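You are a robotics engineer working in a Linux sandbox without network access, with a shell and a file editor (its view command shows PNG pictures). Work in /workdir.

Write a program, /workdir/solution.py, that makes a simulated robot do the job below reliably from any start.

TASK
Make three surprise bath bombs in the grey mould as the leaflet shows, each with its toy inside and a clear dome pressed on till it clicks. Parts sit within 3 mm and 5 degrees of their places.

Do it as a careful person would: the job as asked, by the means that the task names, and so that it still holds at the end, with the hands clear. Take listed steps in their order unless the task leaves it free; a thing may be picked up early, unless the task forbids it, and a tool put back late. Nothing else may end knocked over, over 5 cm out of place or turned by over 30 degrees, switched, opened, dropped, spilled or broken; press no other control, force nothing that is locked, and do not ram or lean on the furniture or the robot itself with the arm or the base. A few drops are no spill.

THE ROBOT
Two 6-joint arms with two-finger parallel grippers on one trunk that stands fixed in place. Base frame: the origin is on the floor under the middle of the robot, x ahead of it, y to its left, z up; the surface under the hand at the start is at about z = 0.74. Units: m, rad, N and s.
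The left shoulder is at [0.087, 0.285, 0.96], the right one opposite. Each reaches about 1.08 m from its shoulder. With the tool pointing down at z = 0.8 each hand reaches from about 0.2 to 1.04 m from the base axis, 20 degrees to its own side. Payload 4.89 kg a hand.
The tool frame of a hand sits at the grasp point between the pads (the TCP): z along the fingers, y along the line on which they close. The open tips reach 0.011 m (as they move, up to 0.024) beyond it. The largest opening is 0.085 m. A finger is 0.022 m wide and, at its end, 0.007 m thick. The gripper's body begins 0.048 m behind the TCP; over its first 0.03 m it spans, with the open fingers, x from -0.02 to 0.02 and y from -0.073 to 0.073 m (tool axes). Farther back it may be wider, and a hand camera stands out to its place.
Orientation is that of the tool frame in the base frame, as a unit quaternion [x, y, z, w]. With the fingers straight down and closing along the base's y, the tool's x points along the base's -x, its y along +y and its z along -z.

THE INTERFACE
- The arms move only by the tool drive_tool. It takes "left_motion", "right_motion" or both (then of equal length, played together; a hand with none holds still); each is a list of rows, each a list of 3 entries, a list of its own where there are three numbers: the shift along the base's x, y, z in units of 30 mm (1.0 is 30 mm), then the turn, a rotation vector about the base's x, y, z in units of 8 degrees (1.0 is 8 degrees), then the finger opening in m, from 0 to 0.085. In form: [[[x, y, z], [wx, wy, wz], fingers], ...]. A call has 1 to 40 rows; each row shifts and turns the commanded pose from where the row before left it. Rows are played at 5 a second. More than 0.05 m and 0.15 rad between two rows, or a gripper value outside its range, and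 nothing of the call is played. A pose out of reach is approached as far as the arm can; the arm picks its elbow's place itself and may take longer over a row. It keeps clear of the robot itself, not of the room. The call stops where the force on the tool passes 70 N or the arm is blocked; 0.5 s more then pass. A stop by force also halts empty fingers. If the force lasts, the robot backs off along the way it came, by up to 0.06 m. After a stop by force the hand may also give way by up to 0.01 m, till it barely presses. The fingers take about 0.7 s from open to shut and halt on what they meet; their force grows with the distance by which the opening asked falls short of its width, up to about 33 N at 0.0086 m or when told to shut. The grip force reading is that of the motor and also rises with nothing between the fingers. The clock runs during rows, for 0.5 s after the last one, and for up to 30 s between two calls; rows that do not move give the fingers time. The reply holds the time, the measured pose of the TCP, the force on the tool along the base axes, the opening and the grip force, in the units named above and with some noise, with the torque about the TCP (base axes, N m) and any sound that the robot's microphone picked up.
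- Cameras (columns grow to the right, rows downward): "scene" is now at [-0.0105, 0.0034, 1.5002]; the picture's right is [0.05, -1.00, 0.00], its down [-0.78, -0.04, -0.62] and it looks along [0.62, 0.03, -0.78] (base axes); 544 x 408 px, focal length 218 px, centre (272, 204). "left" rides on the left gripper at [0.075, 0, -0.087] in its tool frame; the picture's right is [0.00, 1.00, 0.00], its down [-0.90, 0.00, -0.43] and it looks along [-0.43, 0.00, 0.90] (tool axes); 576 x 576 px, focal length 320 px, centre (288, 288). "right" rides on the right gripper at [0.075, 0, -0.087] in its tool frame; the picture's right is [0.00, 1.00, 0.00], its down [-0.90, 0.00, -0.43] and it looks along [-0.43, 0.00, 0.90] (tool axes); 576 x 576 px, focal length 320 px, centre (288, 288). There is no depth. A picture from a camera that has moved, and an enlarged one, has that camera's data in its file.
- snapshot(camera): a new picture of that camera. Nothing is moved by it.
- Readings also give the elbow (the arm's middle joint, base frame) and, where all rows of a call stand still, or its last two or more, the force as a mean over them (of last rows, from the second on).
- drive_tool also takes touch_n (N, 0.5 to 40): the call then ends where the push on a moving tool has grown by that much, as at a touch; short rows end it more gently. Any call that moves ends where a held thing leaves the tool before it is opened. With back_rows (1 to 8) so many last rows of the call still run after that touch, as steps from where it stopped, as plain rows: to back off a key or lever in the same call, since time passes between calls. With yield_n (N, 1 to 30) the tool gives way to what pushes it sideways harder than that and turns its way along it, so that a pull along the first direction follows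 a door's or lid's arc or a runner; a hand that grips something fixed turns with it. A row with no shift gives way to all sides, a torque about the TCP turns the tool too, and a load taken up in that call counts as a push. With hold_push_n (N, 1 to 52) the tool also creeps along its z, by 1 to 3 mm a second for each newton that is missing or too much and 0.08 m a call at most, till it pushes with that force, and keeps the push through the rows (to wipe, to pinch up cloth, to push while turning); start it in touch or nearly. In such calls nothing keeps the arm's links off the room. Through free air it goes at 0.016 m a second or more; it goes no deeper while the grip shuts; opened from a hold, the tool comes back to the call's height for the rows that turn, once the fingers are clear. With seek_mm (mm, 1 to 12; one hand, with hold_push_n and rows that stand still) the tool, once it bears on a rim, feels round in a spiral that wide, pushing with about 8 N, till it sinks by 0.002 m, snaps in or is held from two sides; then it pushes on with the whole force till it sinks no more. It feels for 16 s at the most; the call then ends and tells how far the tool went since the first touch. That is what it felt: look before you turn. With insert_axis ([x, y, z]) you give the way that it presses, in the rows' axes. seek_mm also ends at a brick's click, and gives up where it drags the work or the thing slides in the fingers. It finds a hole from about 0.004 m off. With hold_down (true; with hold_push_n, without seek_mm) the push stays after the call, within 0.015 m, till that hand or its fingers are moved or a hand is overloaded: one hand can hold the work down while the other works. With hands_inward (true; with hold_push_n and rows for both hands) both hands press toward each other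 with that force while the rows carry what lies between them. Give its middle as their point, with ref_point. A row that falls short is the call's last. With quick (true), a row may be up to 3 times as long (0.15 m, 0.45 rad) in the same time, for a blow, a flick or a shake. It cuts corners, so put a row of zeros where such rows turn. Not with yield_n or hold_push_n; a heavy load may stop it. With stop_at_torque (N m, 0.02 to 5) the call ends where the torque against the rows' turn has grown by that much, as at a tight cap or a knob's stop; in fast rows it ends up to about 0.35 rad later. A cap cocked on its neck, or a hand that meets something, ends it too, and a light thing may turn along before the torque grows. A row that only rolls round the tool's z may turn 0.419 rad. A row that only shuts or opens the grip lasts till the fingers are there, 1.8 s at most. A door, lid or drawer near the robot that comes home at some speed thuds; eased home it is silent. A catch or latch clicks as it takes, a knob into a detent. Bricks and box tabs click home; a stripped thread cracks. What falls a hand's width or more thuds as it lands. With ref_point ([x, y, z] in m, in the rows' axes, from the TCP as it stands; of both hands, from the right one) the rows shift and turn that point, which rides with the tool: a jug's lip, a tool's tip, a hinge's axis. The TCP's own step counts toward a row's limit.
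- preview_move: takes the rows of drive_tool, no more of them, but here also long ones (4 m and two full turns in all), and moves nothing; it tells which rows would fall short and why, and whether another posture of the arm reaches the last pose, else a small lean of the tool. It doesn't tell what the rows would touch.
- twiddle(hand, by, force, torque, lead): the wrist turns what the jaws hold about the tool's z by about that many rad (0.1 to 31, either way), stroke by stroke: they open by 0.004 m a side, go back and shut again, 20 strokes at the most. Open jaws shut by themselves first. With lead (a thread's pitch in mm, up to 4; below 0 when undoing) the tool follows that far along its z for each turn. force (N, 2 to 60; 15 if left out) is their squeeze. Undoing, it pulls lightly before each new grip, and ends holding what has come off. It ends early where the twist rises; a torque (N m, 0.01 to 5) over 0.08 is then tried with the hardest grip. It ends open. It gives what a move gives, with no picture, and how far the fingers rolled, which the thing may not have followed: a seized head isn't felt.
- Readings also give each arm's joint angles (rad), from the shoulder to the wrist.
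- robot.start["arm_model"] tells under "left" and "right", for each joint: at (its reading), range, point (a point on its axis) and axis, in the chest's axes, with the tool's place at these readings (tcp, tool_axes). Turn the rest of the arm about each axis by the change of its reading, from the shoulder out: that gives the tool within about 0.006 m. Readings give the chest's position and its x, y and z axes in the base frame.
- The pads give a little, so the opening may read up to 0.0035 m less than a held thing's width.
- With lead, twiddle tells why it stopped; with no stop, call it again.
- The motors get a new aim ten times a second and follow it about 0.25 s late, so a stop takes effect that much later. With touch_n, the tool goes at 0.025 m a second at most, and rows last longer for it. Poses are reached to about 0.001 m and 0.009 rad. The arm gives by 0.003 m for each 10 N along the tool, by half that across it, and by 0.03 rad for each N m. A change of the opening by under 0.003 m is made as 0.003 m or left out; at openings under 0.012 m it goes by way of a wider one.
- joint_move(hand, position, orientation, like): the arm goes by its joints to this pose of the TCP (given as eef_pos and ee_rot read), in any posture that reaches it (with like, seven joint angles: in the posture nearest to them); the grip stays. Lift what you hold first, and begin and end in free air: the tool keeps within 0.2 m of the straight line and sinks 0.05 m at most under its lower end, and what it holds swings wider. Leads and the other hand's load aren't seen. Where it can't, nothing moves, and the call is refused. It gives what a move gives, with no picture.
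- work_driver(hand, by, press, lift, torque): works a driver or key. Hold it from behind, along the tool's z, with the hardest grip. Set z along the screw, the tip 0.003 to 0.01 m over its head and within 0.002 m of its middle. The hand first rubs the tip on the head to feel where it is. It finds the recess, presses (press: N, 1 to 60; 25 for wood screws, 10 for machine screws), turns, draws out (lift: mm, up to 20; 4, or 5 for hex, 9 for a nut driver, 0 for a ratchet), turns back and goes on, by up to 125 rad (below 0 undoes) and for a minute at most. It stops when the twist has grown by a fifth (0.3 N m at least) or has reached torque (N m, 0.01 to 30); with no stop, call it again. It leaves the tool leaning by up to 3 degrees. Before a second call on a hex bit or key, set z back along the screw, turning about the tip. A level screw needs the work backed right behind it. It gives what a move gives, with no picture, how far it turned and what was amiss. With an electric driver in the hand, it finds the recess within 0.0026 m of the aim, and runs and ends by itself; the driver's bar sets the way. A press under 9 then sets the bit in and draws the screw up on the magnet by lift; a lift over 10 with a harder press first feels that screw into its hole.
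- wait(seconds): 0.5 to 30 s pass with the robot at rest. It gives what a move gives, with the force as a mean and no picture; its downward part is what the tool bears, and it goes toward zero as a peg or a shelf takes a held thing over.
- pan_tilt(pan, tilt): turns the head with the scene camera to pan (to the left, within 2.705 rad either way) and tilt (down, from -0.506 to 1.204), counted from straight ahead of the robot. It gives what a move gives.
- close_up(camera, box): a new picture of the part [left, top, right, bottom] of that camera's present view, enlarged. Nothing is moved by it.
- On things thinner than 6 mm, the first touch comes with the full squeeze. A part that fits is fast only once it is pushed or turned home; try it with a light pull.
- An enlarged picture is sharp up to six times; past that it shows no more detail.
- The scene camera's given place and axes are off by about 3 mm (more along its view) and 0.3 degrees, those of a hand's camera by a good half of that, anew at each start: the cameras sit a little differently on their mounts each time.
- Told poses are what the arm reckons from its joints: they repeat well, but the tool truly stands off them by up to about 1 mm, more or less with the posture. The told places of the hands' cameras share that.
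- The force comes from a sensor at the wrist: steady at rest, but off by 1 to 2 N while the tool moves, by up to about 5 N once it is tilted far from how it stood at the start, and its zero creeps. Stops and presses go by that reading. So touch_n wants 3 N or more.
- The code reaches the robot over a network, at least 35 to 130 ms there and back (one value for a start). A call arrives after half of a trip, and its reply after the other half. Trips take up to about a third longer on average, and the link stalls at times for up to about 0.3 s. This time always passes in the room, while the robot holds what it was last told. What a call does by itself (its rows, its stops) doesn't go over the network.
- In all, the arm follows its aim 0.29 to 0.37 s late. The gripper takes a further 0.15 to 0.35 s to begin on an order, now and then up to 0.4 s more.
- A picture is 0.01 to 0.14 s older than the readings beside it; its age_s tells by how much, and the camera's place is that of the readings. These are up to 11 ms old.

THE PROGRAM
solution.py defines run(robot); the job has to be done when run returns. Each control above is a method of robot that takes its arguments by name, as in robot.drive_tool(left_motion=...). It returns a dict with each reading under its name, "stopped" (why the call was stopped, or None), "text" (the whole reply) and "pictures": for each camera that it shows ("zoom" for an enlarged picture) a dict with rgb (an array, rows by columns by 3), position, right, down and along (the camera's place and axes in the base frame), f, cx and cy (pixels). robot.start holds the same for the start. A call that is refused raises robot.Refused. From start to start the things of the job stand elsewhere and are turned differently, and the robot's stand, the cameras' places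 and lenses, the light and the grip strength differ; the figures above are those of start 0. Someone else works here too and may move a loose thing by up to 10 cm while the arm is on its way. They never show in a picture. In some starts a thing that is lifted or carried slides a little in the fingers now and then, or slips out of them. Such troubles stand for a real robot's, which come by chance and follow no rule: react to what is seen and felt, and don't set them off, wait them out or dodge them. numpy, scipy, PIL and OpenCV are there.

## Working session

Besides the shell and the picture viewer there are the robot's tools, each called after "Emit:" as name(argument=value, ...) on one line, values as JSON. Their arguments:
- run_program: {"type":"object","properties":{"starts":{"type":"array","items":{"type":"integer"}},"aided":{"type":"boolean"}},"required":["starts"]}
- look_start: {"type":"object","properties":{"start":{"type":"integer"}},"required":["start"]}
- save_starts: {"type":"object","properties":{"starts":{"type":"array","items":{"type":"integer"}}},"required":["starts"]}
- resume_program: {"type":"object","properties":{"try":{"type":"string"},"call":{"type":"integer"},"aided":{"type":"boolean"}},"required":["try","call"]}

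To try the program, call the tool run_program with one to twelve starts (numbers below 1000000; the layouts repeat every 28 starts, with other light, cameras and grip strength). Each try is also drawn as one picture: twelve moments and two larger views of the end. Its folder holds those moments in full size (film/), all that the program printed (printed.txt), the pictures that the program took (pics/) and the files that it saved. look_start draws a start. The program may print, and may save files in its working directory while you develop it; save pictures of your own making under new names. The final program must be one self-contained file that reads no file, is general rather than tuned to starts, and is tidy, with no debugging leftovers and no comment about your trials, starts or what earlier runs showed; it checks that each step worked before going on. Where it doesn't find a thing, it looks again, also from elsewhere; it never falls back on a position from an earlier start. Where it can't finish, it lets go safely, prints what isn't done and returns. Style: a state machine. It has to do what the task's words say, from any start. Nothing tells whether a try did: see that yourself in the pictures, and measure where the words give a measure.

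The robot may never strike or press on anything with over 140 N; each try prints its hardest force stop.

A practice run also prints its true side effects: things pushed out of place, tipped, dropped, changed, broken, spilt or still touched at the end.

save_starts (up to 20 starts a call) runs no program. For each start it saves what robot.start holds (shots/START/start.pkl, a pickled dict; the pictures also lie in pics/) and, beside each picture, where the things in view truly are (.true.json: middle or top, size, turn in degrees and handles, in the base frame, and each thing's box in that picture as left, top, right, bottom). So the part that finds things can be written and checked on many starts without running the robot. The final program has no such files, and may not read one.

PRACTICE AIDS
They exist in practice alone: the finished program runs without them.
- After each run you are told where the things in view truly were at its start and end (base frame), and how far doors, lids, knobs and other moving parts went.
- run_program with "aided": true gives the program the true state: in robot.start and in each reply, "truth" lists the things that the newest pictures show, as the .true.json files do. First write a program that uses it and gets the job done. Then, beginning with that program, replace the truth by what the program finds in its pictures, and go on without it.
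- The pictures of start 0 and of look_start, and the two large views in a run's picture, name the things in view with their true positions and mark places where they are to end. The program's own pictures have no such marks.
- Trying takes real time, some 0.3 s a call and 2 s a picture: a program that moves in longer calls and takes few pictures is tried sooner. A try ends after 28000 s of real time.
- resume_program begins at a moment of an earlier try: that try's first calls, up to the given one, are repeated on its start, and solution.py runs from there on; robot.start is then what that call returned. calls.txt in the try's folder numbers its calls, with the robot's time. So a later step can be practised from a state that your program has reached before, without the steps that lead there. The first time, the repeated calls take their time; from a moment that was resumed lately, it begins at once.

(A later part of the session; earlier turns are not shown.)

Emit:
run_program(starts=[252,253,254,255,256,257,258,259,260,261,262,263], aided=true)

```text
start 252: the program ran to its end; ended at 850 s after 427 calls; force stops 0; side effects: none; picture: runs/074_start252/film.png
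truly, at the start (base frame, m): three cup mould middle [0.651, -0.006, 0.749], turned -86.0 degrees; lower shell middle [0.542, 0.122, 0.754], turned -133.0 degrees; tiny toy duck middle [0.626, -0.146, 0.752], turned -80.0 degrees; upper shell middle [0.681, 0.301, 0.759], turned -163.0 degrees; lower shell middle [0.564, 0.36, 0.761], turned -87.0 degrees; tiny toy fish middle [0.717, -0.272, 0.758], turned -16.0 degrees; upper shell middle [0.645, 0.227, 0.759], turned 24.0 degrees; lower shell middle [0.567, 0.2, 0.761], turned 35.0 degrees; tiny toy frog middle [0.647, -0.382, 0.758], turned -95.0 degrees; upper shell middle [0.689, 0.373, 0.759], turned 169.0 degrees; mould dome middle [0.539, -0.143, 0.769], turned -153.0 degrees; mould dome middle [0.551, -0.294, 0.773], turned -121.0 degrees; mould dome middle [0.701, -0.407, 0.773], turned -7.0 degrees; shell board middle [0.613, 0.277, 0.744], turned -87.0 degrees; toy and dome board middle [0.62, -0.305, 0.744], turned -90.0 degrees; leaflet middle [0.832, -0.01, 0.873], turned -90.0 degrees
truly, at the end (base frame, m): three cup mould middle [0.651, -0.005, 0.749], turned -86.0 degrees; lower shell middle [0.651, 0.074, 0.761], turned -116.0 degrees; upper shell middle [0.651, 0.074, 0.783], turned 138.0 degrees; lower shell middle [0.656, -0.005, 0.761], turned -129.0 degrees; upper shell middle [0.657, -0.004, 0.783], turned -1.0 degrees; lower shell middle [0.663, -0.085, 0.761], turned 22.0 degrees; upper shell middle [0.662, -0.085, 0.783], turned 130.0 degrees; mould dome middle [0.662, -0.085, 0.777], turned -132.0 degrees; mould dome middle [0.657, -0.005, 0.777], turned -95.0 degrees; toy and dome board middle [0.62, -0.305, 0.744], turned -90.0 degrees; shell board middle [0.613, 0.277,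 0.744], turned -87.0 degrees
truly, parts that move: kitchen scale tare button slides from 0 (shut) to 2 (open) mm: -0 at the start, -0 to -0 on the way, -0 at the end; lamp button slides from 0 (shut) to 2 (open) mm: -0 at the start, -0 to -0 on the way, -0 at the end
850 All three bath bombs are made.
850 VERDICT duck 1.6mm +0-2 | fish 0.6mm -1+0 | frog 1.5mm +0+0

start 253: the program ran to its end; ended at 856 s after 414 calls; force stops 0; side effects: none; picture: runs/074_start253/film.png
truly, at the start (base frame, m): three cup mould middle [0.62, 0.031, 0.749], turned -89.0 degrees; lower shell middle [0.615, 0.338, 0.761], turned 45.0 degrees; upper shell middle [0.498, 0.17, 0.752], turned -124.0 degrees; lower shell middle [0.483, 0.428, 0.761], turned -14.0 degrees; tiny toy fish middle [0.635, -0.13, 0.758], turned 127.0 degrees; upper shell middle [0.599, 0.226, 0.759], turned -75.0 degrees; lower shell middle [0.486, 0.306, 0.761], turned 150.0 degrees; tiny toy frog middle [0.475, -0.314, 0.758], turned 104.0 degrees; upper shell middle [0.636, 0.424, 0.759], turned -114.0 degrees; mould dome middle [0.46, -0.117, 0.769], turned 102.0 degrees; mould dome middle [0.635, -0.239, 0.773], turned 163.0 degrees; mould dome middle [0.61, -0.343, 0.773], turned -90.0 degrees; measuring jug middle [0.765, -0.375, 0.812], turned -90.0 degrees; kitchen scale tare button middle [0.717, 0.44, 0.759], slid to -0.0 (shut 0.0, open 0.002); toy and dome board middle [0.57, -0.255, 0.744], turned -90.0 degrees; shell board middle [0.565, 0.338, 0.744], turned -90.0 degrees
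truly, at the end (base frame, m): three cup mould middle [0.62, 0.03, 0.749], turned -89.0 degrees; lower shell middle [0.625, 0.111, 0.761], turned 31.0 degrees; upper shell middle [0.625, 0.111, 0.783], turned -80.0 degrees; lower shell middle [0.626, 0.031, 0.761], turned -58.0 degrees; upper shell middle [0.626, 0.031, 0.783], turned -104.0 degrees; lower shell middle [0.627, -0.048, 0.761], turned 121.0 degrees; upper shell middle [0.627, -0.048, 0.783], turned -158.0 degrees; mould dome middle [0.626, -0.05, 0.777], turned 108.0 degrees; mould dome middle [0.625, 0.11, 0.777], turned -153.0 degrees; mould dome middle [0.626, 0.03, 0.777], turned -22.0 degrees; shell board middle [0.565, 0.338, 0.744], turned -90.0 degrees; toy and dome board middle [0.57, -0.255, 0.744], turned -90.0 degrees; measuring jug middle [0.765, -0.375, 0.812], turned -90.0 degrees
truly, parts that move: kitchen scale tare button slides from 0 (shut) to 2 (open) mm: -0 at the start, -0 to -0 on the way, -0 at the end
654 dome for the blue cup: it slipped out
663 dome for the blue cup: what was seen is not the part
856 All three bath bombs are made.
856 VERDICT duck 0.4mm +0+0 | fish 0.1mm +0+0 | frog 1.4mm +0+0

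start 254: the program ran to its end; ended at 902 s after 459 calls; force stops 0; side effects: none; picture: runs/074_start254/film.png
truly, at the start (base frame, m): three cup mould middle [0.543, -0.018, 0.749], turned -84.0 degrees; lower shell middle [0.476, 0.187, 0.761], turned -90.0 degrees; tiny toy duck middle [0.625, -0.321, 0.752], turned 3.0 degrees; upper shell middle [0.578, 0.29, 0.759], turned 122.0 degrees; lower shell middle [0.534, 0.373, 0.761], turned 38.0 degrees; upper shell middle [0.561, 0.184, 0.759], turned -172.0 degrees; lower shell middle [0.495, 0.294, 0.761], turned -76.0 degrees; tiny toy frog middle [0.464, -0.208, 0.758], turned -81.0 degrees; upper shell middle [0.426, 0.128, 0.752], turned -42.0 degrees; mould dome middle [0.526, -0.207, 0.773], turned 95.0 degrees; mould dome middle [0.466, -0.305, 0.773], turned 165.0 degrees; mould dome middle [0.554, -0.406, 0.773], turned -86.0 degrees; shell board middle [0.498, 0.286, 0.744], turned -90.0 degrees; measuring jug middle [0.715, -0.425, 0.812], turned -90.0 degrees; kitchen scale tare button middle [0.667, 0.39, 0.759], slid to -0.0 (shut 0.0, open 0.002); kitchen scale middle [0.753, 0.445, 0.749], turned -90.0 degrees
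truly, at the end (base frame, m): three cup mould middle [0.543, -0.018, 0.749], turned -84.0 degrees; lower shell middle [0.541, 0.063, 0.761], turned -99.0 degrees; upper shell middle [0.541, 0.063, 0.783], turned 98.0 degrees; lower shell middle [0.548, -0.016, 0.761], turned 0.0 degrees; upper shell middle [0.548, -0.016, 0.783], turned 179.0 degrees; lower shell middle [0.558, -0.097, 0.761], turned -115.0 degrees; upper shell middle [0.558, -0.097, 0.783], turned -7.0 degrees; mould dome middle [0.557, -0.096, 0.777], turned 118.0 degrees; mould dome middle [0.54, 0.063, 0.777], turned -167.0 degrees; mould dome middle [0.549, -0.017, 0.777], turned -24.0 degrees; toy and dome board middle [0.508, -0.321, 0.744], turned -86.0 degrees; shell board middle [0.498, 0.286, 0.744], turned -90.0 degrees; measuring jug middle [0.715, -0.425, 0.812], turned -90.0 degrees
truly, parts that move: kitchen scale tare button slides from 0 (shut) to 2 (open) mm: -0 at the start, -0 to -0 on the way, -0 at the end
170 green lower shell: it slipped out
486 frog: the grip missed
902 All three bath bombs are made.
902 VERDICT duck 0.9mm +0+0 | fish 0.4mm +0+0 | frog 1.0mm -1+0

start 255: the program ran to its end; ended at 847 s after 423 calls; force stops 0; side effects: none; picture: runs/074_start255/film.png
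truly, at the start (base frame, m): three cup mould middle [0.629, -0.038, 0.749], turned -90.0 degrees; lower shell middle [0.567, 0.164, 0.761], turned -92.0 degrees; tiny toy duck middle [0.561, -0.415, 0.758], turned 27.0 degrees; upper shell middle [0.707, 0.25, 0.759], turned -126.0 degrees; lower shell middle [0.557, 0.317, 0.761], turned -101.0 degrees; tiny toy fish middle [0.5, -0.458, 0.748], turned 144.0 degrees; upper shell middle [0.665, 0.154, 0.759], turned 75.0 degrees; lower shell middle [0.57, 0.249, 0.761], turned -92.0 degrees; tiny toy frog middle [0.711, -0.441, 0.758], turned 113.0 degrees; upper shell middle [0.663, 0.331, 0.759], turned -92.0 degrees; mould dome middle [0.537, -0.29, 0.773], turned -41.0 degrees; mould dome middle [0.677, -0.36, 0.773], turned 58.0 degrees; mould dome middle [0.669, -0.245, 0.773], turned 172.0 degrees; leaflet middle [0.832, -0.06, 0.873], turned -90.0 degrees; toy and dome board middle [0.616, -0.364, 0.744], turned -89.0 degrees; shell board middle [0.615, 0.247, 0.744], turned -92.0 degrees
truly, at the end (base frame, m): three cup mould middle [0.63, -0.038, 0.749], turned -90.0 degrees; lower shell middle [0.636, 0.042, 0.761], turned -93.0 degrees; upper shell middle [0.636, 0.042, 0.783], turned -142.0 degrees; lower shell middle [0.636, -0.038, 0.761], turned -101.0 degrees; upper shell middle [0.636, -0.038, 0.783], turned 60.0 degrees; lower shell middle [0.635, -0.118, 0.761], turned -123.0 degrees; upper shell middle [0.635, -0.118, 0.783], turned -122.0 degrees; mould dome middle [0.636, -0.038, 0.777], turned -8.0 degrees; mould dome middle [0.636, 0.042, 0.777], turned 103.0 degrees; mould dome middle [0.635, -0.118, 0.777], turned -151.0 degrees; toy and dome board middle [0.616, -0.364, 0.744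], turned -89.0 degrees; shell board middle [0.615, 0.247, 0.744], turned -92.0 degrees
truly, parts that move: kitchen scale tare button slides from 0 (shut) to 2 (open) mm: -0 at the start, -0 to -0 on the way, -0 at the end
847 All three bath bombs are made.
847 VERDICT duck 1.0mm +0+0 | fish 1.4mm -1+0 | frog 0.0mm +0+0

start 256: the program ran to its end; ended at 727 s after 376 calls; force stops 0; side effects: none; picture: runs/074_start256/film.png
truly, at the start (base frame, m): three cup mould middle [0.657, -0.004, 0.749], turned 119.0 degrees; lower shell middle [0.625, 0.2, 0.761], turned -90.0 degrees; tiny toy duck middle [0.731, -0.186, 0.758], turned -117.0 degrees; upper shell middle [0.763, 0.271, 0.759], turned 35.0 degrees; lower shell middle [0.59, 0.382, 0.761], turned 62.0 degrees; tiny toy fish middle [0.645, -0.253, 0.758], turned -2.0 degrees; upper shell middle [0.715, 0.2, 0.759], turned -90.0 degrees; lower shell middle [0.674, 0.293, 0.761], turned 67.0 degrees; tiny toy frog middle [0.566, -0.217, 0.758], turned 116.0 degrees; upper shell middle [0.703, 0.378, 0.759], turned 148.0 degrees; mould dome middle [0.539, -0.286, 0.768], turned -105.0 degrees; mould dome middle [0.751, -0.316, 0.773], turned -91.0 degrees; mould dome middle [0.702, -0.391, 0.773], turned -91.0 degrees; shell board middle [0.67, 0.285, 0.744], turned -90.0 degrees; toy and dome board middle [0.664, -0.303, 0.744], turned -91.0 degrees; leaflet middle [0.882, -0.01, 0.873], turned -90.0 degrees
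truly, at the end (base frame, m): three cup mould middle [0.658, -0.004, 0.749], turned 119.0 degrees; lower shell middle [0.69, -0.077, 0.761], turned -107.0 degrees; upper shell middle [0.691, -0.078, 0.783], turned 4.0 degrees; lower shell middle [0.652, -0.008, 0.761], turned 14.0 degrees; upper shell middle [0.653, -0.008, 0.783], turned -121.0 degrees; lower shell middle [0.614, 0.063, 0.761], turned 51.0 degrees; upper shell middle [0.614, 0.064, 0.783], turned 117.0 degrees; mould dome middle [0.691, -0.077, 0.777], turned -109.0 degrees; mould dome middle [0.614, 0.063, 0.777], turned -32.0 degrees; mould dome middle [0.652, -0.007, 0.777], turned -66.0 degrees; toy and dome board middle [0.664, -0.303, 0.744], turned -91.0 degrees; shell board middle [0.67, 0.285, 0.744], turned -90.0 degrees
truly, parts that move: kitchen scale tare button slides from 0 (shut) to 2 (open) mm: -0 at the start, -0 to -0 on the way, -0 at the end
727 All three bath bombs are made.
727 VERDICT duck 0.5mm +0+0 | fish 0.9mm -1+0 | frog 1.0mm -1+0

start 257: the program ran to its end; ended at 758 s after 382 calls; force stops 0; side effects: none; picture: runs/074_start257/film.png
truly, at the start (base frame, m): three cup mould middle [0.664, 0.051, 0.749], turned -123.0 degrees; lower shell middle [0.584, 0.248, 0.761], turned -96.0 degrees; tiny toy duck middle [0.557, -0.192, 0.758], turned 164.0 degrees; upper shell middle [0.732, 0.35, 0.759], turned 61.0 degrees; lower shell middle [0.603, 0.417, 0.761], turned -88.0 degrees; tiny toy fish middle [0.619, -0.264, 0.758], turned 4.0 degrees; upper shell middle [0.699, 0.25, 0.759], turned -88.0 degrees; lower shell middle [0.587, 0.346, 0.761], turned -146.0 degrees; tiny toy frog middle [0.65, -0.356, 0.758], turned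 -75.0 degrees; upper shell middle [0.693, 0.42, 0.759], turned -88.0 degrees; mould dome middle [0.638, -0.17, 0.773], turned -45.0 degrees; mould dome middle [0.694, -0.263, 0.773], turned -87.0 degrees; mould dome middle [0.735, -0.342, 0.773], turned 62.0 degrees; toy and dome board middle [0.654, -0.265, 0.744], turned -87.0 degrees; leaflet middle [0.882, 0.04, 0.873], turned -90.0 degrees; shell board middle [0.651, 0.334, 0.744], turned -88.0 degrees
truly, at the end (base frame, m): three cup mould middle [0.663, 0.051, 0.749], turned -124.0 degrees; lower shell middle [0.712, 0.115, 0.761], turned -115.0 degrees; upper shell middle [0.712, 0.114, 0.783], turned 42.0 degrees; lower shell middle [0.668, 0.048, 0.761], turned -153.0 degrees; upper shell middle [0.669, 0.048, 0.783], turned -107.0 degrees; lower shell middle [0.624, -0.018, 0.761], turned 167.0 degrees; upper shell middle [0.625, -0.018, 0.783], turned -139.0 degrees; mould dome middle [0.713, 0.115, 0.777], turned -37.0 degrees; mould dome middle [0.624, -0.019, 0.777], turned -66.0 degrees; mould dome middle [0.668, 0.048, 0.777], turned 96.0 degrees; shell board middle [0.651, 0.334, 0.744], turned -88.0 degrees; toy and dome board middle [0.654, -0.265, 0.744], turned -87.0 degrees
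truly, parts that move: kitchen scale tare button slides from 0 (shut) to 2 (open) mm: -0 at the start, -0 to -0 on the way, -0 at the end
758 All three bath bombs are made.
758 VERDICT duck 0.4mm +0+1 | fish 0.3mm +0+1 | frog 0.6mm +0+1

start 258: the program ran to its end; ended at 930 s after 440 calls; force stops 0; side effects: none; picture: runs/074_start258/film.png
truly, at the start (base frame, m): three cup mould middle [0.64, 0.09, 0.749], turned -90.0 degrees; lower shell middle [0.531, 0.304, 0.761], turned 117.0 degrees; tiny toy duck middle [0.645, -0.055, 0.752], turned 90.0 degrees; upper shell middle [0.665, 0.385, 0.759], turned -90.0 degrees; lower shell middle [0.511, 0.486, 0.758], turned 70.0 degrees; tiny toy fish middle [0.561, -0.097, 0.758], turned 4.0 degrees; upper shell middle [0.676, 0.256, 0.759], turned -173.0 degrees; lower shell middle [0.525, 0.217, 0.754], turned 143.0 degrees; upper shell middle [0.612, 0.451, 0.759], turned -106.0 degrees; mould dome middle [0.67, -0.152, 0.773], turned 55.0 degrees; mould dome middle [0.542, -0.157, 0.773], turned 179.0 degrees; mould dome middle [0.65, -0.299, 0.773], turned -89.0 degrees; shell board middle [0.62, 0.385, 0.744], turned -90.0 degrees; kitchen scale tare button middle [0.767, 0.49, 0.759], slid to -0.0 (shut 0.0, open 0.002); toy and dome board middle [0.609, -0.212, 0.744], turned -89.0 degrees; kitchen scale middle [0.853, 0.545, 0.749], turned -90.0 degrees
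truly, at the end (base frame, m): three cup mould middle [0.64, 0.089, 0.749], turned -90.0 degrees; lower shell middle [0.646, 0.169, 0.761], turned 103.0 degrees; upper shell middle [0.646, 0.169, 0.783], turned -120.0 degrees; lower shell middle [0.646, 0.089, 0.761], turned 49.0 degrees; upper shell middle [0.646, 0.09, 0.783], turned 174.0 degrees; lower shell middle [0.647, 0.01, 0.761], turned 158.0 degrees; upper shell middle [0.647, 0.01, 0.783], turned -150.0 degrees; mould dome middle [0.646, 0.009, 0.777], turned 72.0 degrees; mould dome middle [0.646, 0.169, 0.777], turned -166.0 degrees; mould dome middle [0.646, 0.089, 0.777], turned -61.0 degrees; shell board middle [0.62, 0.385, 0.744], turned -90.0 degrees; toy and dome board middle [0.609, -0.212, 0.744], turned -89.0 degrees
truly, parts that move: kitchen scale tare button slides from 0 (shut) to 2 (open) mm: -0 at the start, -0 to -0 on the way, -0 at the end
178 green lower shell: the grip missed
930 All three bath bombs are made.
930 VERDICT duck 1.0mm +0+0 | fish 1.0mm +0+0 | frog 1.0mm +0+0

start 259: the program ran to its end; ended at 766 s after 393 calls; force stops 0; side effects: none; picture: runs/074_start259/film.png
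truly, at the start (base frame, m): three cup mould middle [0.673, -0.053, 0.749], turned 82.0 degrees; lower shell middle [0.576, 0.15, 0.761], turned -103.0 degrees; tiny toy duck middle [0.587, -0.361, 0.758], turned 134.0 degrees; upper shell middle [0.683, 0.22, 0.759], turned -19.0 degrees; lower shell middle [0.625, 0.32, 0.761], turned -90.0 degrees; tiny toy fish middle [0.603, -0.308, 0.758], turned 10.0 degrees; upper shell middle [0.715, 0.15, 0.759], turned -90.0 degrees; lower shell middle [0.592, 0.232, 0.761], turned 167.0 degrees; tiny toy frog middle [0.561, -0.284, 0.758], turned 114.0 degrees; upper shell middle [0.727, 0.306, 0.759], turned -144.0 degrees; mould dome middle [0.676, -0.243, 0.773], turned -39.0 degrees; mould dome middle [0.672, -0.341, 0.773], turned -51.0 degrees; mould dome middle [0.707, -0.444, 0.773], turned -171.0 degrees; shell board middle [0.67, 0.235, 0.744], turned -90.0 degrees; toy and dome board middle [0.656, -0.354, 0.744], turned -92.0 degrees; kitchen scale tare button middle [0.817, 0.34, 0.759], slid to -0.0 (shut 0.0, open 0.002)
truly, at the end (base frame, m): three cup mould middle [0.672, -0.053, 0.749], turned 82.0 degrees; lower shell middle [0.656, -0.131, 0.761], turned -127.0 degrees; upper shell middle [0.656, -0.131, 0.783], turned -55.0 degrees; lower shell middle [0.667, -0.052, 0.761], turned -113.0 degrees; upper shell middle [0.667, -0.053, 0.783], turned -97.0 degrees; lower shell middle [0.679, 0.027, 0.761], turned 151.0 degrees; upper shell middle [0.679, 0.027, 0.783], turned -167.0 degrees; mould dome middle [0.678, 0.027, 0.777], turned -5.0 degrees; mould dome middle [0.667, -0.053, 0.777], turned -16.0 degrees; mould dome middle [0.655, -0.132, 0.777], turned -138.0 degrees; toy and dome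 board middle [0.656, -0.354, 0.744], turned -92.0 degrees
truly, parts that move: kitchen scale tare button slides from 0 (shut) to 2 (open) mm: -0 at the start, -0 to -0 on the way, -0 at the end
766 All three bath bombs are made.
766 VERDICT duck 1.0mm +0+0 | fish 1.0mm +0+0 | frog 0.8mm +0+0

start 260: the program ran to its end; ended at 829 s after 412 calls; force stops 0; side effects: none; picture: runs/074_start260/film.png
truly, at the start (base frame, m): three cup mould middle [0.527, 0.053, 0.749], turned -98.0 degrees; lower shell middle [0.51, 0.266, 0.761], turned -94.0 degrees; tiny toy duck middle [0.457, -0.343, 0.75], turned 69.0 degrees; upper shell middle [0.585, 0.349, 0.759], turned -30.0 degrees; lower shell middle [0.503, 0.433, 0.761], turned -180.0 degrees; tiny toy fish middle [0.479, -0.234, 0.758], turned 138.0 degrees; upper shell middle [0.6, 0.259, 0.759], turned -94.0 degrees; lower shell middle [0.516, 0.351, 0.761], turned -94.0 degrees; tiny toy frog middle [0.455, -0.121, 0.75], turned -99.0 degrees; upper shell middle [0.583, 0.431, 0.759], turned 111.0 degrees; mould dome middle [0.525, -0.142, 0.773], turned -11.0 degrees; mould dome middle [0.61, -0.255, 0.773], turned -90.0 degrees; mould dome middle [0.594, -0.337, 0.773], turned -177.0 degrees; leaflet middle [0.782, 0.04, 0.873], turned -90.0 degrees; toy and dome board middle [0.57, -0.255, 0.744], turned -90.0 degrees; shell board middle [0.561, 0.347, 0.744], turned -94.0 degrees
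truly, at the end (base frame, m): three cup mould middle [0.527, 0.053, 0.749], turned -98.0 degrees; lower shell middle [0.545, 0.131, 0.761], turned -145.0 degrees; upper shell middle [0.545, 0.131, 0.783], turned -55.0 degrees; lower shell middle [0.532, 0.052, 0.761], turned 113.0 degrees; upper shell middle [0.533, 0.053, 0.783], turned -117.0 degrees; lower shell middle [0.521, -0.027, 0.761], turned -143.0 degrees; upper shell middle [0.521, -0.027, 0.783], turned 57.0 degrees; mould dome middle [0.545, 0.131, 0.777], turned 22.0 degrees; mould dome middle [0.521, -0.027, 0.777], turned -70.0 degrees; mould dome middle [0.533, 0.052, 0.777], turned -158.0 degrees; shell board middle [0.561, 0.347, 0.744], turned -94.0 degrees; toy and dome board middle [0.57, -0.255, 0.744], turned -90.0 degrees; measuring jug middle [0.765, -0.375, 0.812], turned -90.0 degrees
truly, parts that move: kitchen scale tare button slides from 0 (shut) to 2 (open) mm: -0 at the start, -0 to -0 on the way, -0 at the end
79 pink lower shell: it slipped out
89 pink lower shell: what was seen is not the part
217 green lower shell: it has been moved
352 fish: it slipped out
829 All three bath bombs are made.
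829 VERDICT duck 0.4mm +0+0 | fish 0.2mm -1+0 | frog 0.2mm +0+0

start 261: the program ran to its end; ended at 913 s after 461 calls; force stops 0; side effects: none; picture: runs/074_start261/film.png
truly, at the start (base frame, m): three cup mould middle [0.566, -0.113, 0.749], turned 105.0 degrees; lower shell middle [0.54, 0.079, 0.761], turned 5.0 degrees; tiny toy duck middle [0.507, -0.273, 0.75], turned -2.0 degrees; upper shell middle [0.648, 0.177, 0.759], turned -90.0 degrees; lower shell middle [0.598, 0.259, 0.761], turned 11.0 degrees; tiny toy fish middle [0.539, -0.504, 0.758], turned 130.0 degrees; upper shell middle [0.724, 0.191, 0.759], turned 1.0 degrees; lower shell middle [0.571, 0.166, 0.761], turned 138.0 degrees; tiny toy frog middle [0.69, -0.251, 0.75], turned -44.0 degrees; upper shell middle [0.689, 0.057, 0.759], turned 90.0 degrees; mould dome middle [0.66, -0.317, 0.773], turned -90.0 degrees; mould dome middle [0.66, -0.405, 0.773], turned -90.0 degrees; mould dome middle [0.547, -0.377, 0.773], turned 133.0 degrees; toy and dome board middle [0.62, -0.405, 0.744], turned -90.0 degrees; kitchen scale tare button middle [0.767, 0.29, 0.759], slid to -0.0 (shut 0.0, open 0.002); shell board middle [0.62, 0.185, 0.744], turned -90.0 degrees
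truly, at the end (base frame, m): three cup mould middle [0.565, -0.112, 0.749], turned 105.0 degrees; lower shell middle [0.58, -0.191, 0.761], turned 169.0 degrees; upper shell middle [0.58, -0.191, 0.783], turned -120.0 degrees; lower shell middle [0.56, -0.114, 0.761], turned -19.0 degrees; upper shell middle [0.56, -0.114, 0.783], turned -31.0 degrees; lower shell middle [0.539, -0.037, 0.761], turned 122.0 degrees; upper shell middle [0.54, -0.036, 0.783], turned 76.0 degrees; mould dome middle [0.539, -0.036, 0.777], turned -50.0 degrees; mould dome middle [0.56, -0.114, 0.777], turned -32.0 degrees; mould dome middle [0.58, -0.191, 0.777], turned 132.0 degrees; toy and dome board middle [0.62, -0.405, 0.744], turned -90.0 degrees
truly, parts that move: kitchen scale tare button slides from 0 (shut) to 2 (open) mm: -0 at the start, -0 to -0 on the way, -0 at the end
69 pink lower shell: a finger met something
142 pink lower shell: it cannot be made out in the hand
913 All three bath bombs are made.
913 VERDICT duck 2.6mm +0+0 | BAD [('T', (np.float64(2.643073500935796), 770, 0, -30.0, 'duck'))] | fish 0.6mm +0+0 | frog 1.4mm +0+0

start 262: the program ran to its end; ended at 822 s after 419 calls; force stops 0; side effects: none; picture: runs/074_start262/film.png
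truly, at the start (base frame, m): three cup mould middle [0.625, -0.081, 0.749], turned 90.0 degrees; lower shell middle [0.575, 0.15, 0.761], turned -90.0 degrees; tiny toy duck middle [0.599, -0.377, 0.758], turned 139.0 degrees; upper shell middle [0.663, 0.172, 0.759], turned 176.0 degrees; lower shell middle [0.521, 0.334, 0.761], turned -48.0 degrees; tiny toy fish middle [0.562, -0.334, 0.758], turned 73.0 degrees; upper shell middle [0.664, 0.091, 0.757], turned -126.0 degrees; lower shell middle [0.563, 0.219, 0.761], turned 163.0 degrees; tiny toy frog middle [0.552, -0.398, 0.758], turned -166.0 degrees; upper shell middle [0.665, 0.32, 0.759], turned -90.0 degrees; mould dome middle [0.66, -0.267, 0.773], turned -90.0 degrees; mould dome middle [0.66, -0.355, 0.773], turned -90.0 degrees; mould dome middle [0.668, -0.456, 0.773], turned -58.0 degrees; toy and dome board middle [0.62, -0.355, 0.744], turned -90.0 degrees; shell board middle [0.62, 0.235, 0.744], turned -90.0 degrees; leaflet middle [0.832, -0.06, 0.873], turned -90.0 degrees
truly, at the end (base frame, m): three cup mould middle [0.625, -0.082, 0.749], turned 90.0 degrees; lower shell middle [0.619, -0.161, 0.761], turned -89.0 degrees; upper shell middle [0.619, -0.161, 0.783], turned 133.0 degrees; lower shell middle [0.62, -0.081, 0.761], turned -79.0 degrees; upper shell middle [0.62, -0.082, 0.783], turned -99.0 degrees; lower shell middle [0.62, -0.002, 0.761], turned 133.0 degrees; upper shell middle [0.62, -0.003, 0.783], turned -121.0 degrees; mould dome middle [0.619, -0.002, 0.777], turned -58.0 degrees; mould dome middle [0.619, -0.082, 0.777], turned -34.0 degrees; mould dome middle [0.619, -0.162, 0.777], turned -13.0 degrees; toy and dome board middle [0.62, -0.355, 0.744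], turned -90.0 degrees; shell board middle [0.62, 0.235, 0.744], turned -90.0 degrees
truly, parts that move: kitchen scale tare button slides from 0 (shut) to 2 (open) mm: -0 at the start, -0 to -0 on the way, -0 at the end
445 white upper shell: the grip missed
822 All three bath bombs are made.
822 VERDICT duck 1.0mm +0+0 | fish 0.0mm +0+0 | frog 0.0mm +0+0

start 263: the program ran to its end; ended at 715 s after 368 calls; force stops 0; side effects: none; picture: runs/074_start263/film.png
truly, at the start (base frame, m): three cup mould middle [0.714, -0.009, 0.749], turned -91.0 degrees; lower shell middle [0.593, 0.196, 0.761], turned 79.0 degrees; tiny toy duck middle [0.589, -0.405, 0.758], turned -57.0 degrees; upper shell middle [0.741, 0.276, 0.759], turned -30.0 degrees; lower shell middle [0.625, 0.37, 0.761], turned -90.0 degrees; tiny toy fish middle [0.781, -0.262, 0.75], turned -69.0 degrees; upper shell middle [0.694, 0.182, 0.759], turned 8.0 degrees; lower shell middle [0.574, 0.278, 0.761], turned -69.0 degrees; tiny toy frog middle [0.586, -0.14, 0.75], turned -175.0 degrees; upper shell middle [0.715, 0.37, 0.759], turned -90.0 degrees; mould dome middle [0.656, -0.187, 0.773], turned -6.0 degrees; mould dome middle [0.71, -0.305, 0.773], turned -90.0 degrees; mould dome middle [0.606, -0.328, 0.773], turned -177.0 degrees; toy and dome board middle [0.67, -0.305, 0.744], turned -90.0 degrees; shell board middle [0.67, 0.285, 0.744], turned -90.0 degrees; kitchen scale tare button middle [0.817, 0.39, 0.759], slid to -0.0 (shut 0.0, open 0.002)
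truly, at the end (base frame, m): three cup mould middle [0.713, -0.009, 0.749], turned -91.0 degrees; lower shell middle [0.721, 0.071, 0.761], turned 78.0 degrees; upper shell middle [0.721, 0.071, 0.783], turned -46.0 degrees; lower shell middle [0.719, -0.009, 0.761], turned -122.0 degrees; upper shell middle [0.719, -0.009, 0.783], turned 8.0 degrees; lower shell middle [0.718, -0.088, 0.761], turned -101.0 degrees; upper shell middle [0.718, -0.088, 0.783], turned -136.0 degrees; mould dome middle [0.721, 0.071, 0.777], turned 32.0 degrees; mould dome middle [0.718, -0.089, 0.777], turned -62.0 degrees; mould dome middle [0.719, -0.009, 0.777], turned -151.0 degrees; toy and dome board middle [0.67, -0.305, 0.744], turned -90.0 degrees; shell board middle [0.67, 0.285, 0.744], turned -90.0 degrees
truly, parts that move: kitchen scale tare button slides from 0 (shut) to 2 (open) mm: -0 at the start, -0 to -0 on the way, -0 at the end
715 All three bath bombs are made.
715 VERDICT duck 1.8mm +0+0 | fish 0.1mm -1+0 | frog 1.1mm +0+0
```

```bash
cd /workdir; cat dev/wrap.py; grep -n -i "duck" runs/074_start261/log.txt | head -40
```

```text
# ======== practice logging (never part of the final file)
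import pickle, time, sys, os
np.set_printoptions(precision=1, suppress=True, linewidth=200)
_LOG = open("log.txt", "w"); _ST = dict(t=0, truth=[], n=0, state="", job=None, last=None, calls=0)
def _log(*a): print("%4.0f #%d" % (_ST["t"], _ST["calls"]), *a, file=_LOG, flush=True)
_print = print
def print(*a, **k):
    if "file" not in k:
        _log("PRINT", *a)
        if str(a[0]).startswith("   "): return
        a = ("%.0f" % _ST["t"],) + a
    _print(*a, **k)
class _Spy:
    def __init__(s, r): s.r = r; s.start = r.start; s.Refused = r.Refused
    def __getattr__(s, n):
        def call(**k):
            out = getattr(s.r, n)(**k); _ST["t"] = out.get("time_s", _ST["t"]); _ST["calls"] += 1
            if out.get("truth") is not None: _ST["truth"] = out["truth"]; _track(out["truth"])
            if n == "drive_tool":
                h = "left" if "left_motion" in k else "right"; _ST["last"] = out
                snd = [l for l in out["text"].splitlines() if l.startswith("heard")]
                if out["stopped"] or snd or "touch_n" in k and _ST["state"] != "grasp":
                    _log("   drive", np.array(out[h + "_eef_pos"]) * 1000, "F", out[h + "_contact_force"], "w %.1f" % (out[h + "_width"] * 1000), (out["stopped"] or "")[:110], snd or "")
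            return out
        return call
_CUPS = [{}, {}, {}]
def _track(T):
    M = [t for t in T if "cup mould" in t["name"]]
    if not M: return
    m = Pose(np.array(M[0]["centre"]) * 1000, turn(Z, M[0]["yaw"]))
    for cup, rec in zip(MOULD.CUPS, _CUPS):
        now = {}
        for t in T:
            kind = {"lower": "L", "upper": "U", "tiny ": "T", "mould": "D"}.get(t["name"][:5])
            d = m.local(np.array(t["centre"]) * 1000) - cup
            if kind and norm(d[:2]) < 14 and t["centre"][2] < 0.792: now[kind] = (norm(d[:2]), round(t["centre"][2] * 1000), t.get("tilt"), wrap(t["yaw"] - M[0]["yaw"]), t["name"][9:])
        rec.update(now)
        if "T" in now and "L" in rec: rec["ref"] = rec["L"][3]
def _verdict(spy):
    if spy.snapshot(camera="scene").get("truth") is None: return
    out = []
    for rec, row in zip(_CUPS, RECIPE):
        bad = [(k, rec.get(k)) for k, z in zip("LTUD", (761, 770, 783, 777)) if k not in rec or rec[k][0] > 2.6 or abs(rec[k][1] - z) > 0 or rec[k][2] > 1]
        if "T" in rec and "ref" in rec: out.append("%s %.1fmm %+.0f%+.0f" % (rec["T"][4], rec["T"][0], wrap(rec["T"][3] + 30), wrap(rec["L"][3] - rec["ref"])))
        if bad: out.append("BAD %s" % bad)
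    print("VERDICT", " | ".join(out))
def _true(shape, pose):
    key = {LOWER: "lower", UPPER: "upper", DOME: "mould dome", DUCK: "duck", FISH: "fish", FROG: "frog", MOULD: "cup mould"}.get(shape)
    T = [t for t in _ST["truth"] if key and key in t["name"]]
    if not T: return ""
    c = pose(Z * 10.5 if isinstance(shape, Toy) else Z * 8.75 if shape is MOULD else shape.centre); t = min(T, key=lambda t: norm(np.array(t["centre"]) * 1000 - c))
    return "err %s true t%s y%s" % (c - np.array(t["centre"]) * 1000, t.get("tilt"), t.get("yaw"))
def _save(tag, views, shape, pose, screens=()):
    ims = []
    for v in views:
        im = np.uint8(v.raw * 255 * (0.6 + 0.4 * v.clear[..., None]))
        for p in v.project(v.outline(shape, pose, screens)[0]): cv2.circle(im, (int(p[0] * 16), int(p[1] * 16)), 18, (255, 0, 255), -1, cv2.LINE_AA, 4)
        ims.append(im)
    _ST["n"] += 1; cv2.imwrite("f%03d_%s.jpg" % (_ST["n"], tag), np.hstack(ims)[..., ::-1]); return "f%03d" % _ST["n"]
_depth = [0]
def _wrapfit(f, get):
    def g(*a, **k):
        _depth[0] += 1
        try: fit = f(*a, **k)
        finally: _depth[0] -= 1
        shape, views, screens = get(*a, **k)
        if not _depth[0] and not isinstance(shape, Gripper):
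            _log("   fit", _save(_ST["state"], views, shape, fit.pose, screens), type(shape).__name__, fit.pose.p, "t%.1f y%.1f s%.2f" % (fit.pose.tilt, fit.pose.yaw, fit.support), _true(shape, fit.pose))
        return fit
    return g
refine = _wrapfit(refine, lambda shape, pose, views, slack, reaches=0, screens=(), **k: (shape, views, screens))
measure_round = _wrapfit(measure_round, lambda thing, near, views, screens=(), *a, **k: (thing.shape, views, screens))
measure_toy = _wrapfit(measure_toy, lambda thing, near, views, screens=(), *a, **k: (thing.shape, views, screens))
def _state(name):
    f = getattr(Job, name)
    def g(self, *a, **k):
        _ST["state"] = name
        if name == "next_step": _dump(self)
        if name not in ("next_step",): _log(name.upper(), self.part.name if self.step else "", ("w %.1f" % self.hand.width) if self.step else "")
        if name == "grasp":
            t = self.part.pose @ self.grip.hold.pose.inverse()
            _log("   tool", t.p, "lean %.0f roll %.0f open %d width %.0f room %.1f" % (angle_between(t.axis, -Z), self.hand.wrist(t)[1], self.grip.opening, self.grip.hold.width, room_cost(self.scene, self.hand, t, self.grip.hold, self.grip.opening, self.part)), "turning" if self.grip.put_down else "")
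        if name == "set_in": _log("   goal", a[0].p, "aside", a[1][:2], "lean %.1f" % angle_between(a[0].axis, -Z), "held", self.hand.held.pose.p, "planned", self.grip.hold.pose.p)
        out = f(self, *a, **k)
        if name == "calibrate": _log("   offsets", self.left.camera_offset, self.right.camera_offset, "back", self.scene.back, [(p.name[:8], p.pose and p.pose.p.round()) for p in self.scene.parts])
        return out
    setattr(Job, name, g)
for _n in ("survey calibrate next_step review locate approach grasp hand_over put_down aim set_in check adjust press recover finish search search_mould").split():
    if hasattr(Job, _n): _state(_n)
_accept = Job.accept
def _acc(self, pose):
    c = self.seat().p
    _log("   off", self.off_seat(pose), "%.1f %.1f" % (wrap(pose.yaw - self.seat().yaw) * (self.part.colour in TOYS), pose.tilt), "cam", self.hand.camera_offset,
         [(t["name"][:5], round(t["centre"][2] * 1000), t.get("tilt")) for t in _ST["truth"] if norm(np.array(t["centre"][:2]) * 1000 - c[:2]) < 5])
    return _accept(self, pose)
Job.accept = _acc
_find = find_again
def find_again(thing, view, screens):
    _depth[0] += 1
    try: fit = _find(thing, view, screens)
    finally: _depth[0] -= 1
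    _log("   fit", _save(_ST["state"], [view], thing.shape, fit.pose, screens), type(thing.shape).__name__, fit.pose.p, "t%.1f y%.1f s%.2f" % (fit.pose.tilt, fit.pose.yaw, fit.support), _true(thing.shape, fit.pose))
    return fit
_RESUME = None; _EXP = None
_NAMED = "LOWER UPPER DOME DUCK FISH FROG MOULD BOARD".split()
class _P(pickle.Pickler):
    def persistent_id(s, o):
        if isinstance(o, _Spy): return "robot"
        if isinstance(o, type) and globals().get(o.__name__) is o and o.__module__ == Job.__module__: return o.__name__
        for n in _NAMED:
            if o is globals()[n]: return n
def _dump(job):
    for h in (job.left, job.right): h.lens.rgb = h.lens.raw = h.lens.clear = None
    keep, job.scene.open_table = job.scene.open_table, None; tr, job.troubles = job.troubles, None
    with open("state_%d.pkl" % _ST["calls"], "wb") as f: _P(f).dump((job, _ST["calls"], _ST["t"]))
    job.scene.open_table = keep; job.troubles = tr
def _load(path, spy):
    Job._one = Job.g = Job.next_step
    class U(pickle.Unpickler):
        def persistent_load(s, n): return spy if n == "robot" else globals()[n]
    job, _ST["calls"], _ST["t"] = U(open(path, "rb")).load()
    for h in (job.left, job.right): h.gains = getattr(h, 'gains', 1)
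    job.troubles = (Trouble, spy.Refused); job.missed = []; job.shaken = getattr(job, 'shaken', False)
    for p in job.scene.parts: p.laden = getattr(p, 'laden', False)
    job.scene.open_table = Scene(job.scene.boards, job.scene.mould, job.scene.back).open_table
    return job
def run(robot):
    t0 = time.time(); spy = _Spy(robot)
    if _RESUME:
        job = _load(_RESUME, spy); job.survey = job.next_step
        if 'left_eef_pos' in spy.start: job.left.read(spy.start); job.right.read(spy.start)
    else: job = Job(spy)
    (_EXP or Job.run)(job); _verdict(spy)

9:  48 #23    offsets [-0.8  0.6 -2.3] [ 0.7  1.4 -2.4] back 739.0 [('pink low', array([536.,  73., 748.])), ('blue low', array([596., 257., 748.])), ('green lo', array([577., 166., 748.])), ('white up', array([644., 179., 748.])), ('yellow u', array([720., 192., 748.])), ('purple u', array([689.,  58., 748.])), ('dome for', array([ 548., -378.,  748.])), ('dome for', array([ 661., -406.,  748.])), ('dome for', array([ 661., -318.,  748.])), ('duck', array([ 510., -274.,  744.])), ('fish', array([ 535., -498.,  748.])), ('frog', array([ 685., -251.,  740.]))]
106: 346 #158 LOCATE duck w 63.9
108: 355 #163 APPROACH duck w 84.8
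110: 359 #167 GRASP duck w 84.8
112: 372 #172 AIM duck w 16.3
118: 376 #175 SET_IN duck w 16.3
122: 389 #180 CHECK duck w 28.1
127: 393 #184 ADJUST duck w 84.8
130: 412 #194 CHECK duck w 26.4
135: 416 #198 ADJUST duck w 84.8
138: 435 #208 CHECK duck w 26.0
338: 913 #461 PRINT VERDICT duck 2.6mm +0+0 | BAD [('T', (np.float64(2.643073500935796), 770, 0, -30.0, 'duck'))] | fish 0.6mm +0+0 | frog 1.4mm +0+0
```

```bash
cd /workdir; sed -n 10,70p runs/074_start261/log.txt | cut -c1-220; echo ...; sed -n 104,146p runs/074_start261/log.txt | cut -c1-220; grep -n -A14 "AIM white" runs/074_start261/log.txt | cut -c1-220
```

```text
  48 #23 LOCATE pink lower shell w 85.2
  57 #27    fit f007 Round [539.8  79.9 748.3] t0.2 y0.3 s0.92 err [-0.2  0.8  1.1] true t0 y5.0
  57 #27 APPROACH pink lower shell w 85.2
  60 #31    fit f008 Round [539.7  79.5 747.5] t0.0 y0.3 s0.98 err [-0.3  0.5  0.2] true t0 y5.0
  60 #31 GRASP pink lower shell w 85.2
  60 #31    tool [539.7  79.5 781.7] lean 0 roll -7 open 62 width 48 room 0.0 
  69 #34    drive [540.6  78.8 792.7] F [0.0, 0.1, 1.5] w 62.4 stopped in row 11 (left hand): the force on the tool changed by as much as was asked; the commanded pose now l 
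  69 #34 PRINT pink lower shell: a finger met something
  69 #34 RECOVER pink lower shell w 62.4
  70 #35 LOCATE pink lower shell w 62.4
  78 #40    fit f009 Round [550.2 100.  784.3] t146.5 y29.6 s0.89 err [-3.4  0.7 11.8] true t0 y5.0
  78 #40 APPROACH pink lower shell w 85.2
  92 #44    fit f010 Round [550.1  99.5 784.3] t146.5 y29.6 s0.62 err [-3.5  0.3 11.8] true t0 y5.0
  92 #44 GRASP pink lower shell w 85.2
  92 #44    tool [559.2 103.3 781.1] lean 8 roll 43 open 60 width 48 room 0.0 turning
 105 #49 HAND_OVER pink lower shell w 47.6
 124 #56    drive [609.5 156.8 921.2] F [1.2, -0.2, -5.2] w 68.3  
 137 #60 AIM pink lower shell w 46.1
 142 #62    fit f011 Mould [ 565.8 -111.6  740. ] t0.0 y104.6 s0.97 err [-0.2  1.4 -0.2] true t0 y105.0
 142 #62    fit f012 Mould [ 565.8 -111.6  740. ] t0.0 y104.6 s0.98 err [-0.2  1.4 -0.2] true t0 y105.0
 142 #63    fit f013 Round [ 614.5 -182.4  812.2] t2.9 y-45.3 s0.34 err [  1.8   0.7 -12.1] true t147 y129.0
 142 #63    fit f014 Round [ 606.8 -183.4  814.4] t16.9 y-46.0 s0.28 err [ -1.2   0.  -10.5] true t147 y129.0
 142 #63    fit f015 Round [ 621.  -181.4  814.8] t23.8 y-47.0 s0.37 err [  3.5   1.  -10.6] true t147 y129.0
 142 #63    fit f016 Round [ 615.3 -182.1  809.4] t2.0 y-45.0 s0.29 err [  2.8   1.  -14.8] true t147 y129.0
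 142 #63    fit f017 Round [ 608.1 -185.7  810.2] t18.3 y-44.7 s0.29 err [  0.1  -1.1 -14.7] true t147 y129.0
 142 #63    fit f018 Round [ 621.3 -181.7  811.6] t21.9 y-45.8 s0.35 err [  4.2   0.6 -13.7] true t147 y129.0
 142 #63    fit f019 Round [ 619.5 -180.9  804.3] t7.7 y-45.4 s0.29 err [  5.7   1.8 -20.1] true t147 y129.0
 142 #63    fit f020 Round [ 610.1 -184.3  806.6] t19.2 y-44.6 s0.33 err [  2.3   0.4 -18.4] true t147 y129.0
 142 #63    fit f021 Round [ 624.5 -178.8  806.3] t24.8 y-45.3 s0.32 err [  7.    2.5 -19.2] true t147 y129.0
 142 #63 PRINT pink lower shell: it cannot be made out in the hand
 142 #63 RECOVER pink lower shell w 46.1
 142 #63 PUT_DOWN pink lower shell w 46.1
 151 #66    drive [ 618.2 -479.2  786.6] F [0.0, 0.0, 0.2] w 46.1  
 154 #67    drive [ 617.9 -479.9  778.8] F [0.2, 0.0, 0.0] w 46.1  
 158 #69 LOCATE pink lower shell w 60.9
 166 #74    fit f022 Round [ 618.7 -479.3  776. ] t179.6 y-138.5 s1.00 err [-0.2 -0.3  1.3] true t180 y73.0
 166 #74 APPROACH pink lower shell w 85.2
 172 #78    fit f023 Round [ 618.4 -479.   776. ] t179.6 y-138.4 s1.00 err [-0.5  0.   1.3] true t180 y73.0
 172 #78 GRASP pink lower shell w 85.2
 172 #78    tool [ 618.4 -479.   771.8] lean 0 roll 36 open 60 width 48 room 0.0 turning
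 184 #83 HAND_OVER pink lower shell w 47.9
 208 #91    drive [ 611.4 -370.9  922.3] F [-3.1, 4.3, 0.0] w 68.3  
 222 #95 AIM pink lower shell w 47.6
 227 #97    fit f024 Mould [ 564.9 -112.   740. ] t0.0 y105.1 s0.99 err [-1.1  1.  -0.3] true t0 y105.0
 227 #97    fit f025 Mould [ 564.9 -112.   740. ] t0.0 y105.1 s0.99 err [-1.1  1.  -0.3] true t0 y105.0
 227 #98    fit f026 Round [ 601.  -212.   813.5] t0.9 y-119.9 s0.92 err [-0.2  0.  -0.7] true t1 y168.0
 227 #98    fit f027 Round [ 601.  -212.1  813.5] t0.9 y-120.3 s0.91 err [-0.2 -0.  -0.7] true t1 y168.0
 227 #98 SET_IN pink lower shell w 47.6
 227 #98    goal [ 581.8 -192.   782.3] aside [0. 0.] lean 0.6 held [ 1.9 -0.3 34.8] planned [ 0.   0.  34.3]
 232 #100    drive [ 581.8 -191.8  790.8] F [0.1, -0.5, 0.7] w 47.6  
 236 #101    drive [ 581.4 -192.   781.7] F [0.4, 0.0, 2.8] w 47.6  
 240 #103 CHECK pink lower shell w 59.7
 244 #106    fit f028 Mould [ 565. -112.  740.] t0.0 y105.1 s1.00 err [-1.   1.  -0.3] true t0 y105.0
 244 #106    fit f029 Mould [ 565. -112.  740.] t0.0 y105.1 s1.00 err [-1.   1.  -0.3] true t0 y105.0
 244 #107    fit f030 Round [ 579.3 -190.8  747.4] t0.2 y75.2 s0.94 err [-0.7  0.2  0.1] true t0 y169.0
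 244 #107    off [-0.7  0.  -0.1] 0.0 0.2 cam [-0.8  0.6 -1.6] [('lower', 761, 0)]
 244 #107 LOCATE blue lower shell w 85.2
 253 #111    fit f031 Round [597.8 260.  747.5] t0.3 y0.1 s0.92 err [-0.3  0.9  0.2] true t0 y11.0
 253 #111 APPROACH blue lower shell w 85.2
 257 #115    fit f032 Round [597.5 259.6 747.5] t0.0 y0.1 s0.99 err [-0.5  0.6  0.2] true t0 y11.0
 257 #115 GRASP blue lower shell w 85.2
...
 340 #157    fit f048 Round [539.2 -36.2 747.4] t0.2 y75.6 s0.95 err [-0.8  0.7  0.2] true t0 y122.0
 340 #157    off [ 0.6 -0.3 -0.1] 0.0 0.2 cam [-0.8  0.6 -1.6] [('lower', 761, 0)]
 346 #158 LOCATE duck w 63.9
 355 #163    fit f049 Toy [ 506.8 -272.8  740.6] t0.0 y-2.7 s0.99 err [-0.2  0.2  1.1] true t0 y-2.0
 355 #163 APPROACH duck w 84.8
 359 #167    fit f050 Toy [ 506.8 -272.6  740. ] t0.0 y-2.7 s0.98 err [-0.2  0.4  0.5] true t0 y-2.0
 359 #167 GRASP duck w 84.8
 359 #167    tool [ 506.8 -272.6  772.2] lean 0 roll -4 open 30 width 16 room 0.0 
 372 #172 AIM duck w 16.3
 376 #174    fit f051 Mould [ 565.4 -112.1  740. ] t0.0 y104.7 s0.96 err [-0.6  0.9 -0.3] true t0 y105.0
 376 #174    fit f052 Mould [ 565.4 -112.1  740. ] t0.0 y104.7 s0.96 err [-0.6  0.9 -0.3] true t0 y105.0
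 376 #175    fit f053 Toy [ 587.6 -159.6  812.5] t3.0 y75.2 s1.00 err [-0.4  0.9 -1. ] true t0 y76.0
 376 #175    fit f054 Toy [ 587.4 -160.6  813.4] t0.9 y74.9 s0.99 err [-0.5  0.2 -0.1] true t0 y76.0
 376 #175    fit f055 Round [ 579.  -191.3  747.5] t0.0 y74.8 s0.97 err [-1.  -0.3  0.3] true t0 y169.0
 376 #175 SET_IN duck w 16.3
 376 #175    goal [ 580.5 -190.6  790.7] aside [-0.8 -0.2] lean 0.8 held [ 0.1  0.7 31.3] planned [ 0.   0.  32.2]
 381 #177    drive [ 579.9 -191.   811.1] F [-0.4, -0.3, 1.0] w 16.3  
 385 #178    drive [ 579.9 -191.2  800.3] F [-0.4, -0.1, 0.6] w 16.3  
 389 #180 CHECK duck w 28.1
 393 #183    fit f056 Mould [ 565.3 -111.9  740. ] t0.0 y104.6 s0.91 err [-0.7  1.1 -0.3] true t0 y105.0
 393 #183    fit f057 Mould [ 565.3 -111.9  740. ] t0.0 y104.6 s0.91 err [-0.7  1.1 -0.3] true t0 y105.0
 393 #184    fit f058 Toy [ 580.2 -190.   759.5] t0.9 y71.2 s0.95 err [-0.7  0.1 -0. ] true t0 y71.0
 393 #184    off [0.5 0.9 0. ] -3.4 0.9 cam [ 0.7  1.4 -2.4] [('lower', 761, 0), ('tiny ', 770, 0)]
 393 #184 ADJUST duck w 84.8
 402 #188    drive [ 580.4 -189.9  800. ] F [-0.8, 0.4, 0.8] w 31.6  
 408 #192    drive [ 579.6 -189.9  800.2] F [-0.9, 0.2, 0.4] w 14.5  
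 412 #194 CHECK duck w 26.4
 416 #197    fit f059 Mould [ 565.3 -111.7  740. ] t0.0 y104.6 s0.90 err [-0.7  1.3 -0.3] true t0 y105.0
 416 #197    fit f060 Mould [ 565.3 -111.7  740. ] t0.0 y104.6 s0.90 err [-0.7  1.3 -0.3] true t0 y105.0
 416 #198    fit f061 Toy [ 578.4 -189.7  759.5] t1.0 y73.6 s0.97 err [-0.7  0.4 -0. ] true t0 y74.0
 416 #198    off [-1.3  1.1  0. ] -1.0 1.0 cam [ 0.7  1.4 -2.4] [('lower', 761, 0), ('tiny ', 770, 0)]
 416 #198 ADJUST duck w 84.8
 426 #202    drive [ 578.8 -189.7  800.3] F [-0.6, 0.1, 0.5] w 32.0  
 432 #206    drive [ 579.4 -190.8  800.8] F [-0.4, 0.1, 0.4] w 13.9  
 435 #208 CHECK duck w 26.0
 440 #211    fit f062 Mould [ 565.2 -112.   740. ] t0.0 y104.6 s0.93 err [-0.8  1.  -0.3] true t0 y105.0
 440 #211    fit f063 Mould [ 565.2 -112.   740. ] t0.0 y104.6 s0.93 err [-0.8  1.  -0.3] true t0 y105.0
 440 #212    fit f064 Toy [ 578.4 -190.7  759.5] t0.8 y74.0 s0.94 err [-0.7  0.4 -0. ] true t0 y75.0
 440 #212    off [-1.3  0.3  0. ] -0.6 0.8 cam [ 0.7  1.4 -2.4] [('lower', 761, 0), ('tiny ', 770, 0)]
 440 #212 LOCATE fish w 85.2
 448 #216    fit f065 Toy [ 539.  -503.9  747. ] t0.6 y130.1 s0.96 err [-0.   0.  -0.5] true t0 y130.0
 448 #216 APPROACH fish w 85.2
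 452 #220    fit f066 Toy [ 539.1 -503.8  747.5] t0.0 y130.1 s0.95 err [0.1 0.2 0. ] true t0 y130.0
207: 615 #304 AIM white upper shell w 46.4
208- 622 #306    fit f093 Mould [ 564.6 -111.8  740. ] t0.0 y105.0 s0.96 err [-1.4  1.2 -0.3] true t0 y105.0
209- 622 #306    fit f094 Mould [ 564.6 -111.8  740. ] t0.0 y105.0 s0.96 err [-1.4  1.2 -0.3] true t0 y105.0
210- 622 #307    fit f095 Round [ 598.2 -212.4  813. ] t0.9 y-30.4 s0.92 err [-0.8  0.4  0. ] true t0 y-120.0
211- 622 #307    fit f096 Round [ 598.2 -212.4  813.1] t0.5 y-30.1 s0.95 err [-0.7  0.5  0.1] true t0 y-120.0
212- 622 #307    fit f097 Toy [ 578.4 -190.   759.5] t0.0 y74.4 s0.86 err [-0.6  1.  -0. ] true t0 y75.0
213- 622 #307    fit f098 Round [ 578.8 -190.8  747.4] t0.0 y75.1 s0.95 err [-1.2  0.2  0.2] true t0 y169.0
214- 622 #307 SET_IN white upper shell w 46.4
215- 622 #307    goal [ 580.  -189.9  794.8] aside [-0.7 -0.1] lean 0.5 held [ 0.  -0.8 23.3] planned [ 0.   0.  23.7]
216- 626 #309    drive [ 580.  -190.1  802.4] F [0.2, -0.6, 0.7] w 46.4  
217- 630 #310    drive [ 579.  -190.1  794.7] F [0.1, -0.3, 3.3] w 46.4  
218- 633 #312 CHECK white upper shell w 60.0
219- 637 #315    fit f099 Mould [ 565.  -111.9  740. ] t0.0 y105.0 s0.97 err [-1.   1.1 -0.3] true t0 y105.0
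220- 637 #315    fit f100 Mould [ 565.  -111.9  740. ] t0.0 y105.0 s0.97 err [-1.   1.1 -0.3] true t0 y105.0
221- 637 #316    fit f101 Round [ 579.1 -191.1  771.4] t0.3 y75.0 s0.99 err [-0.9 -0.2  0.4] true t0 y-120.0
```

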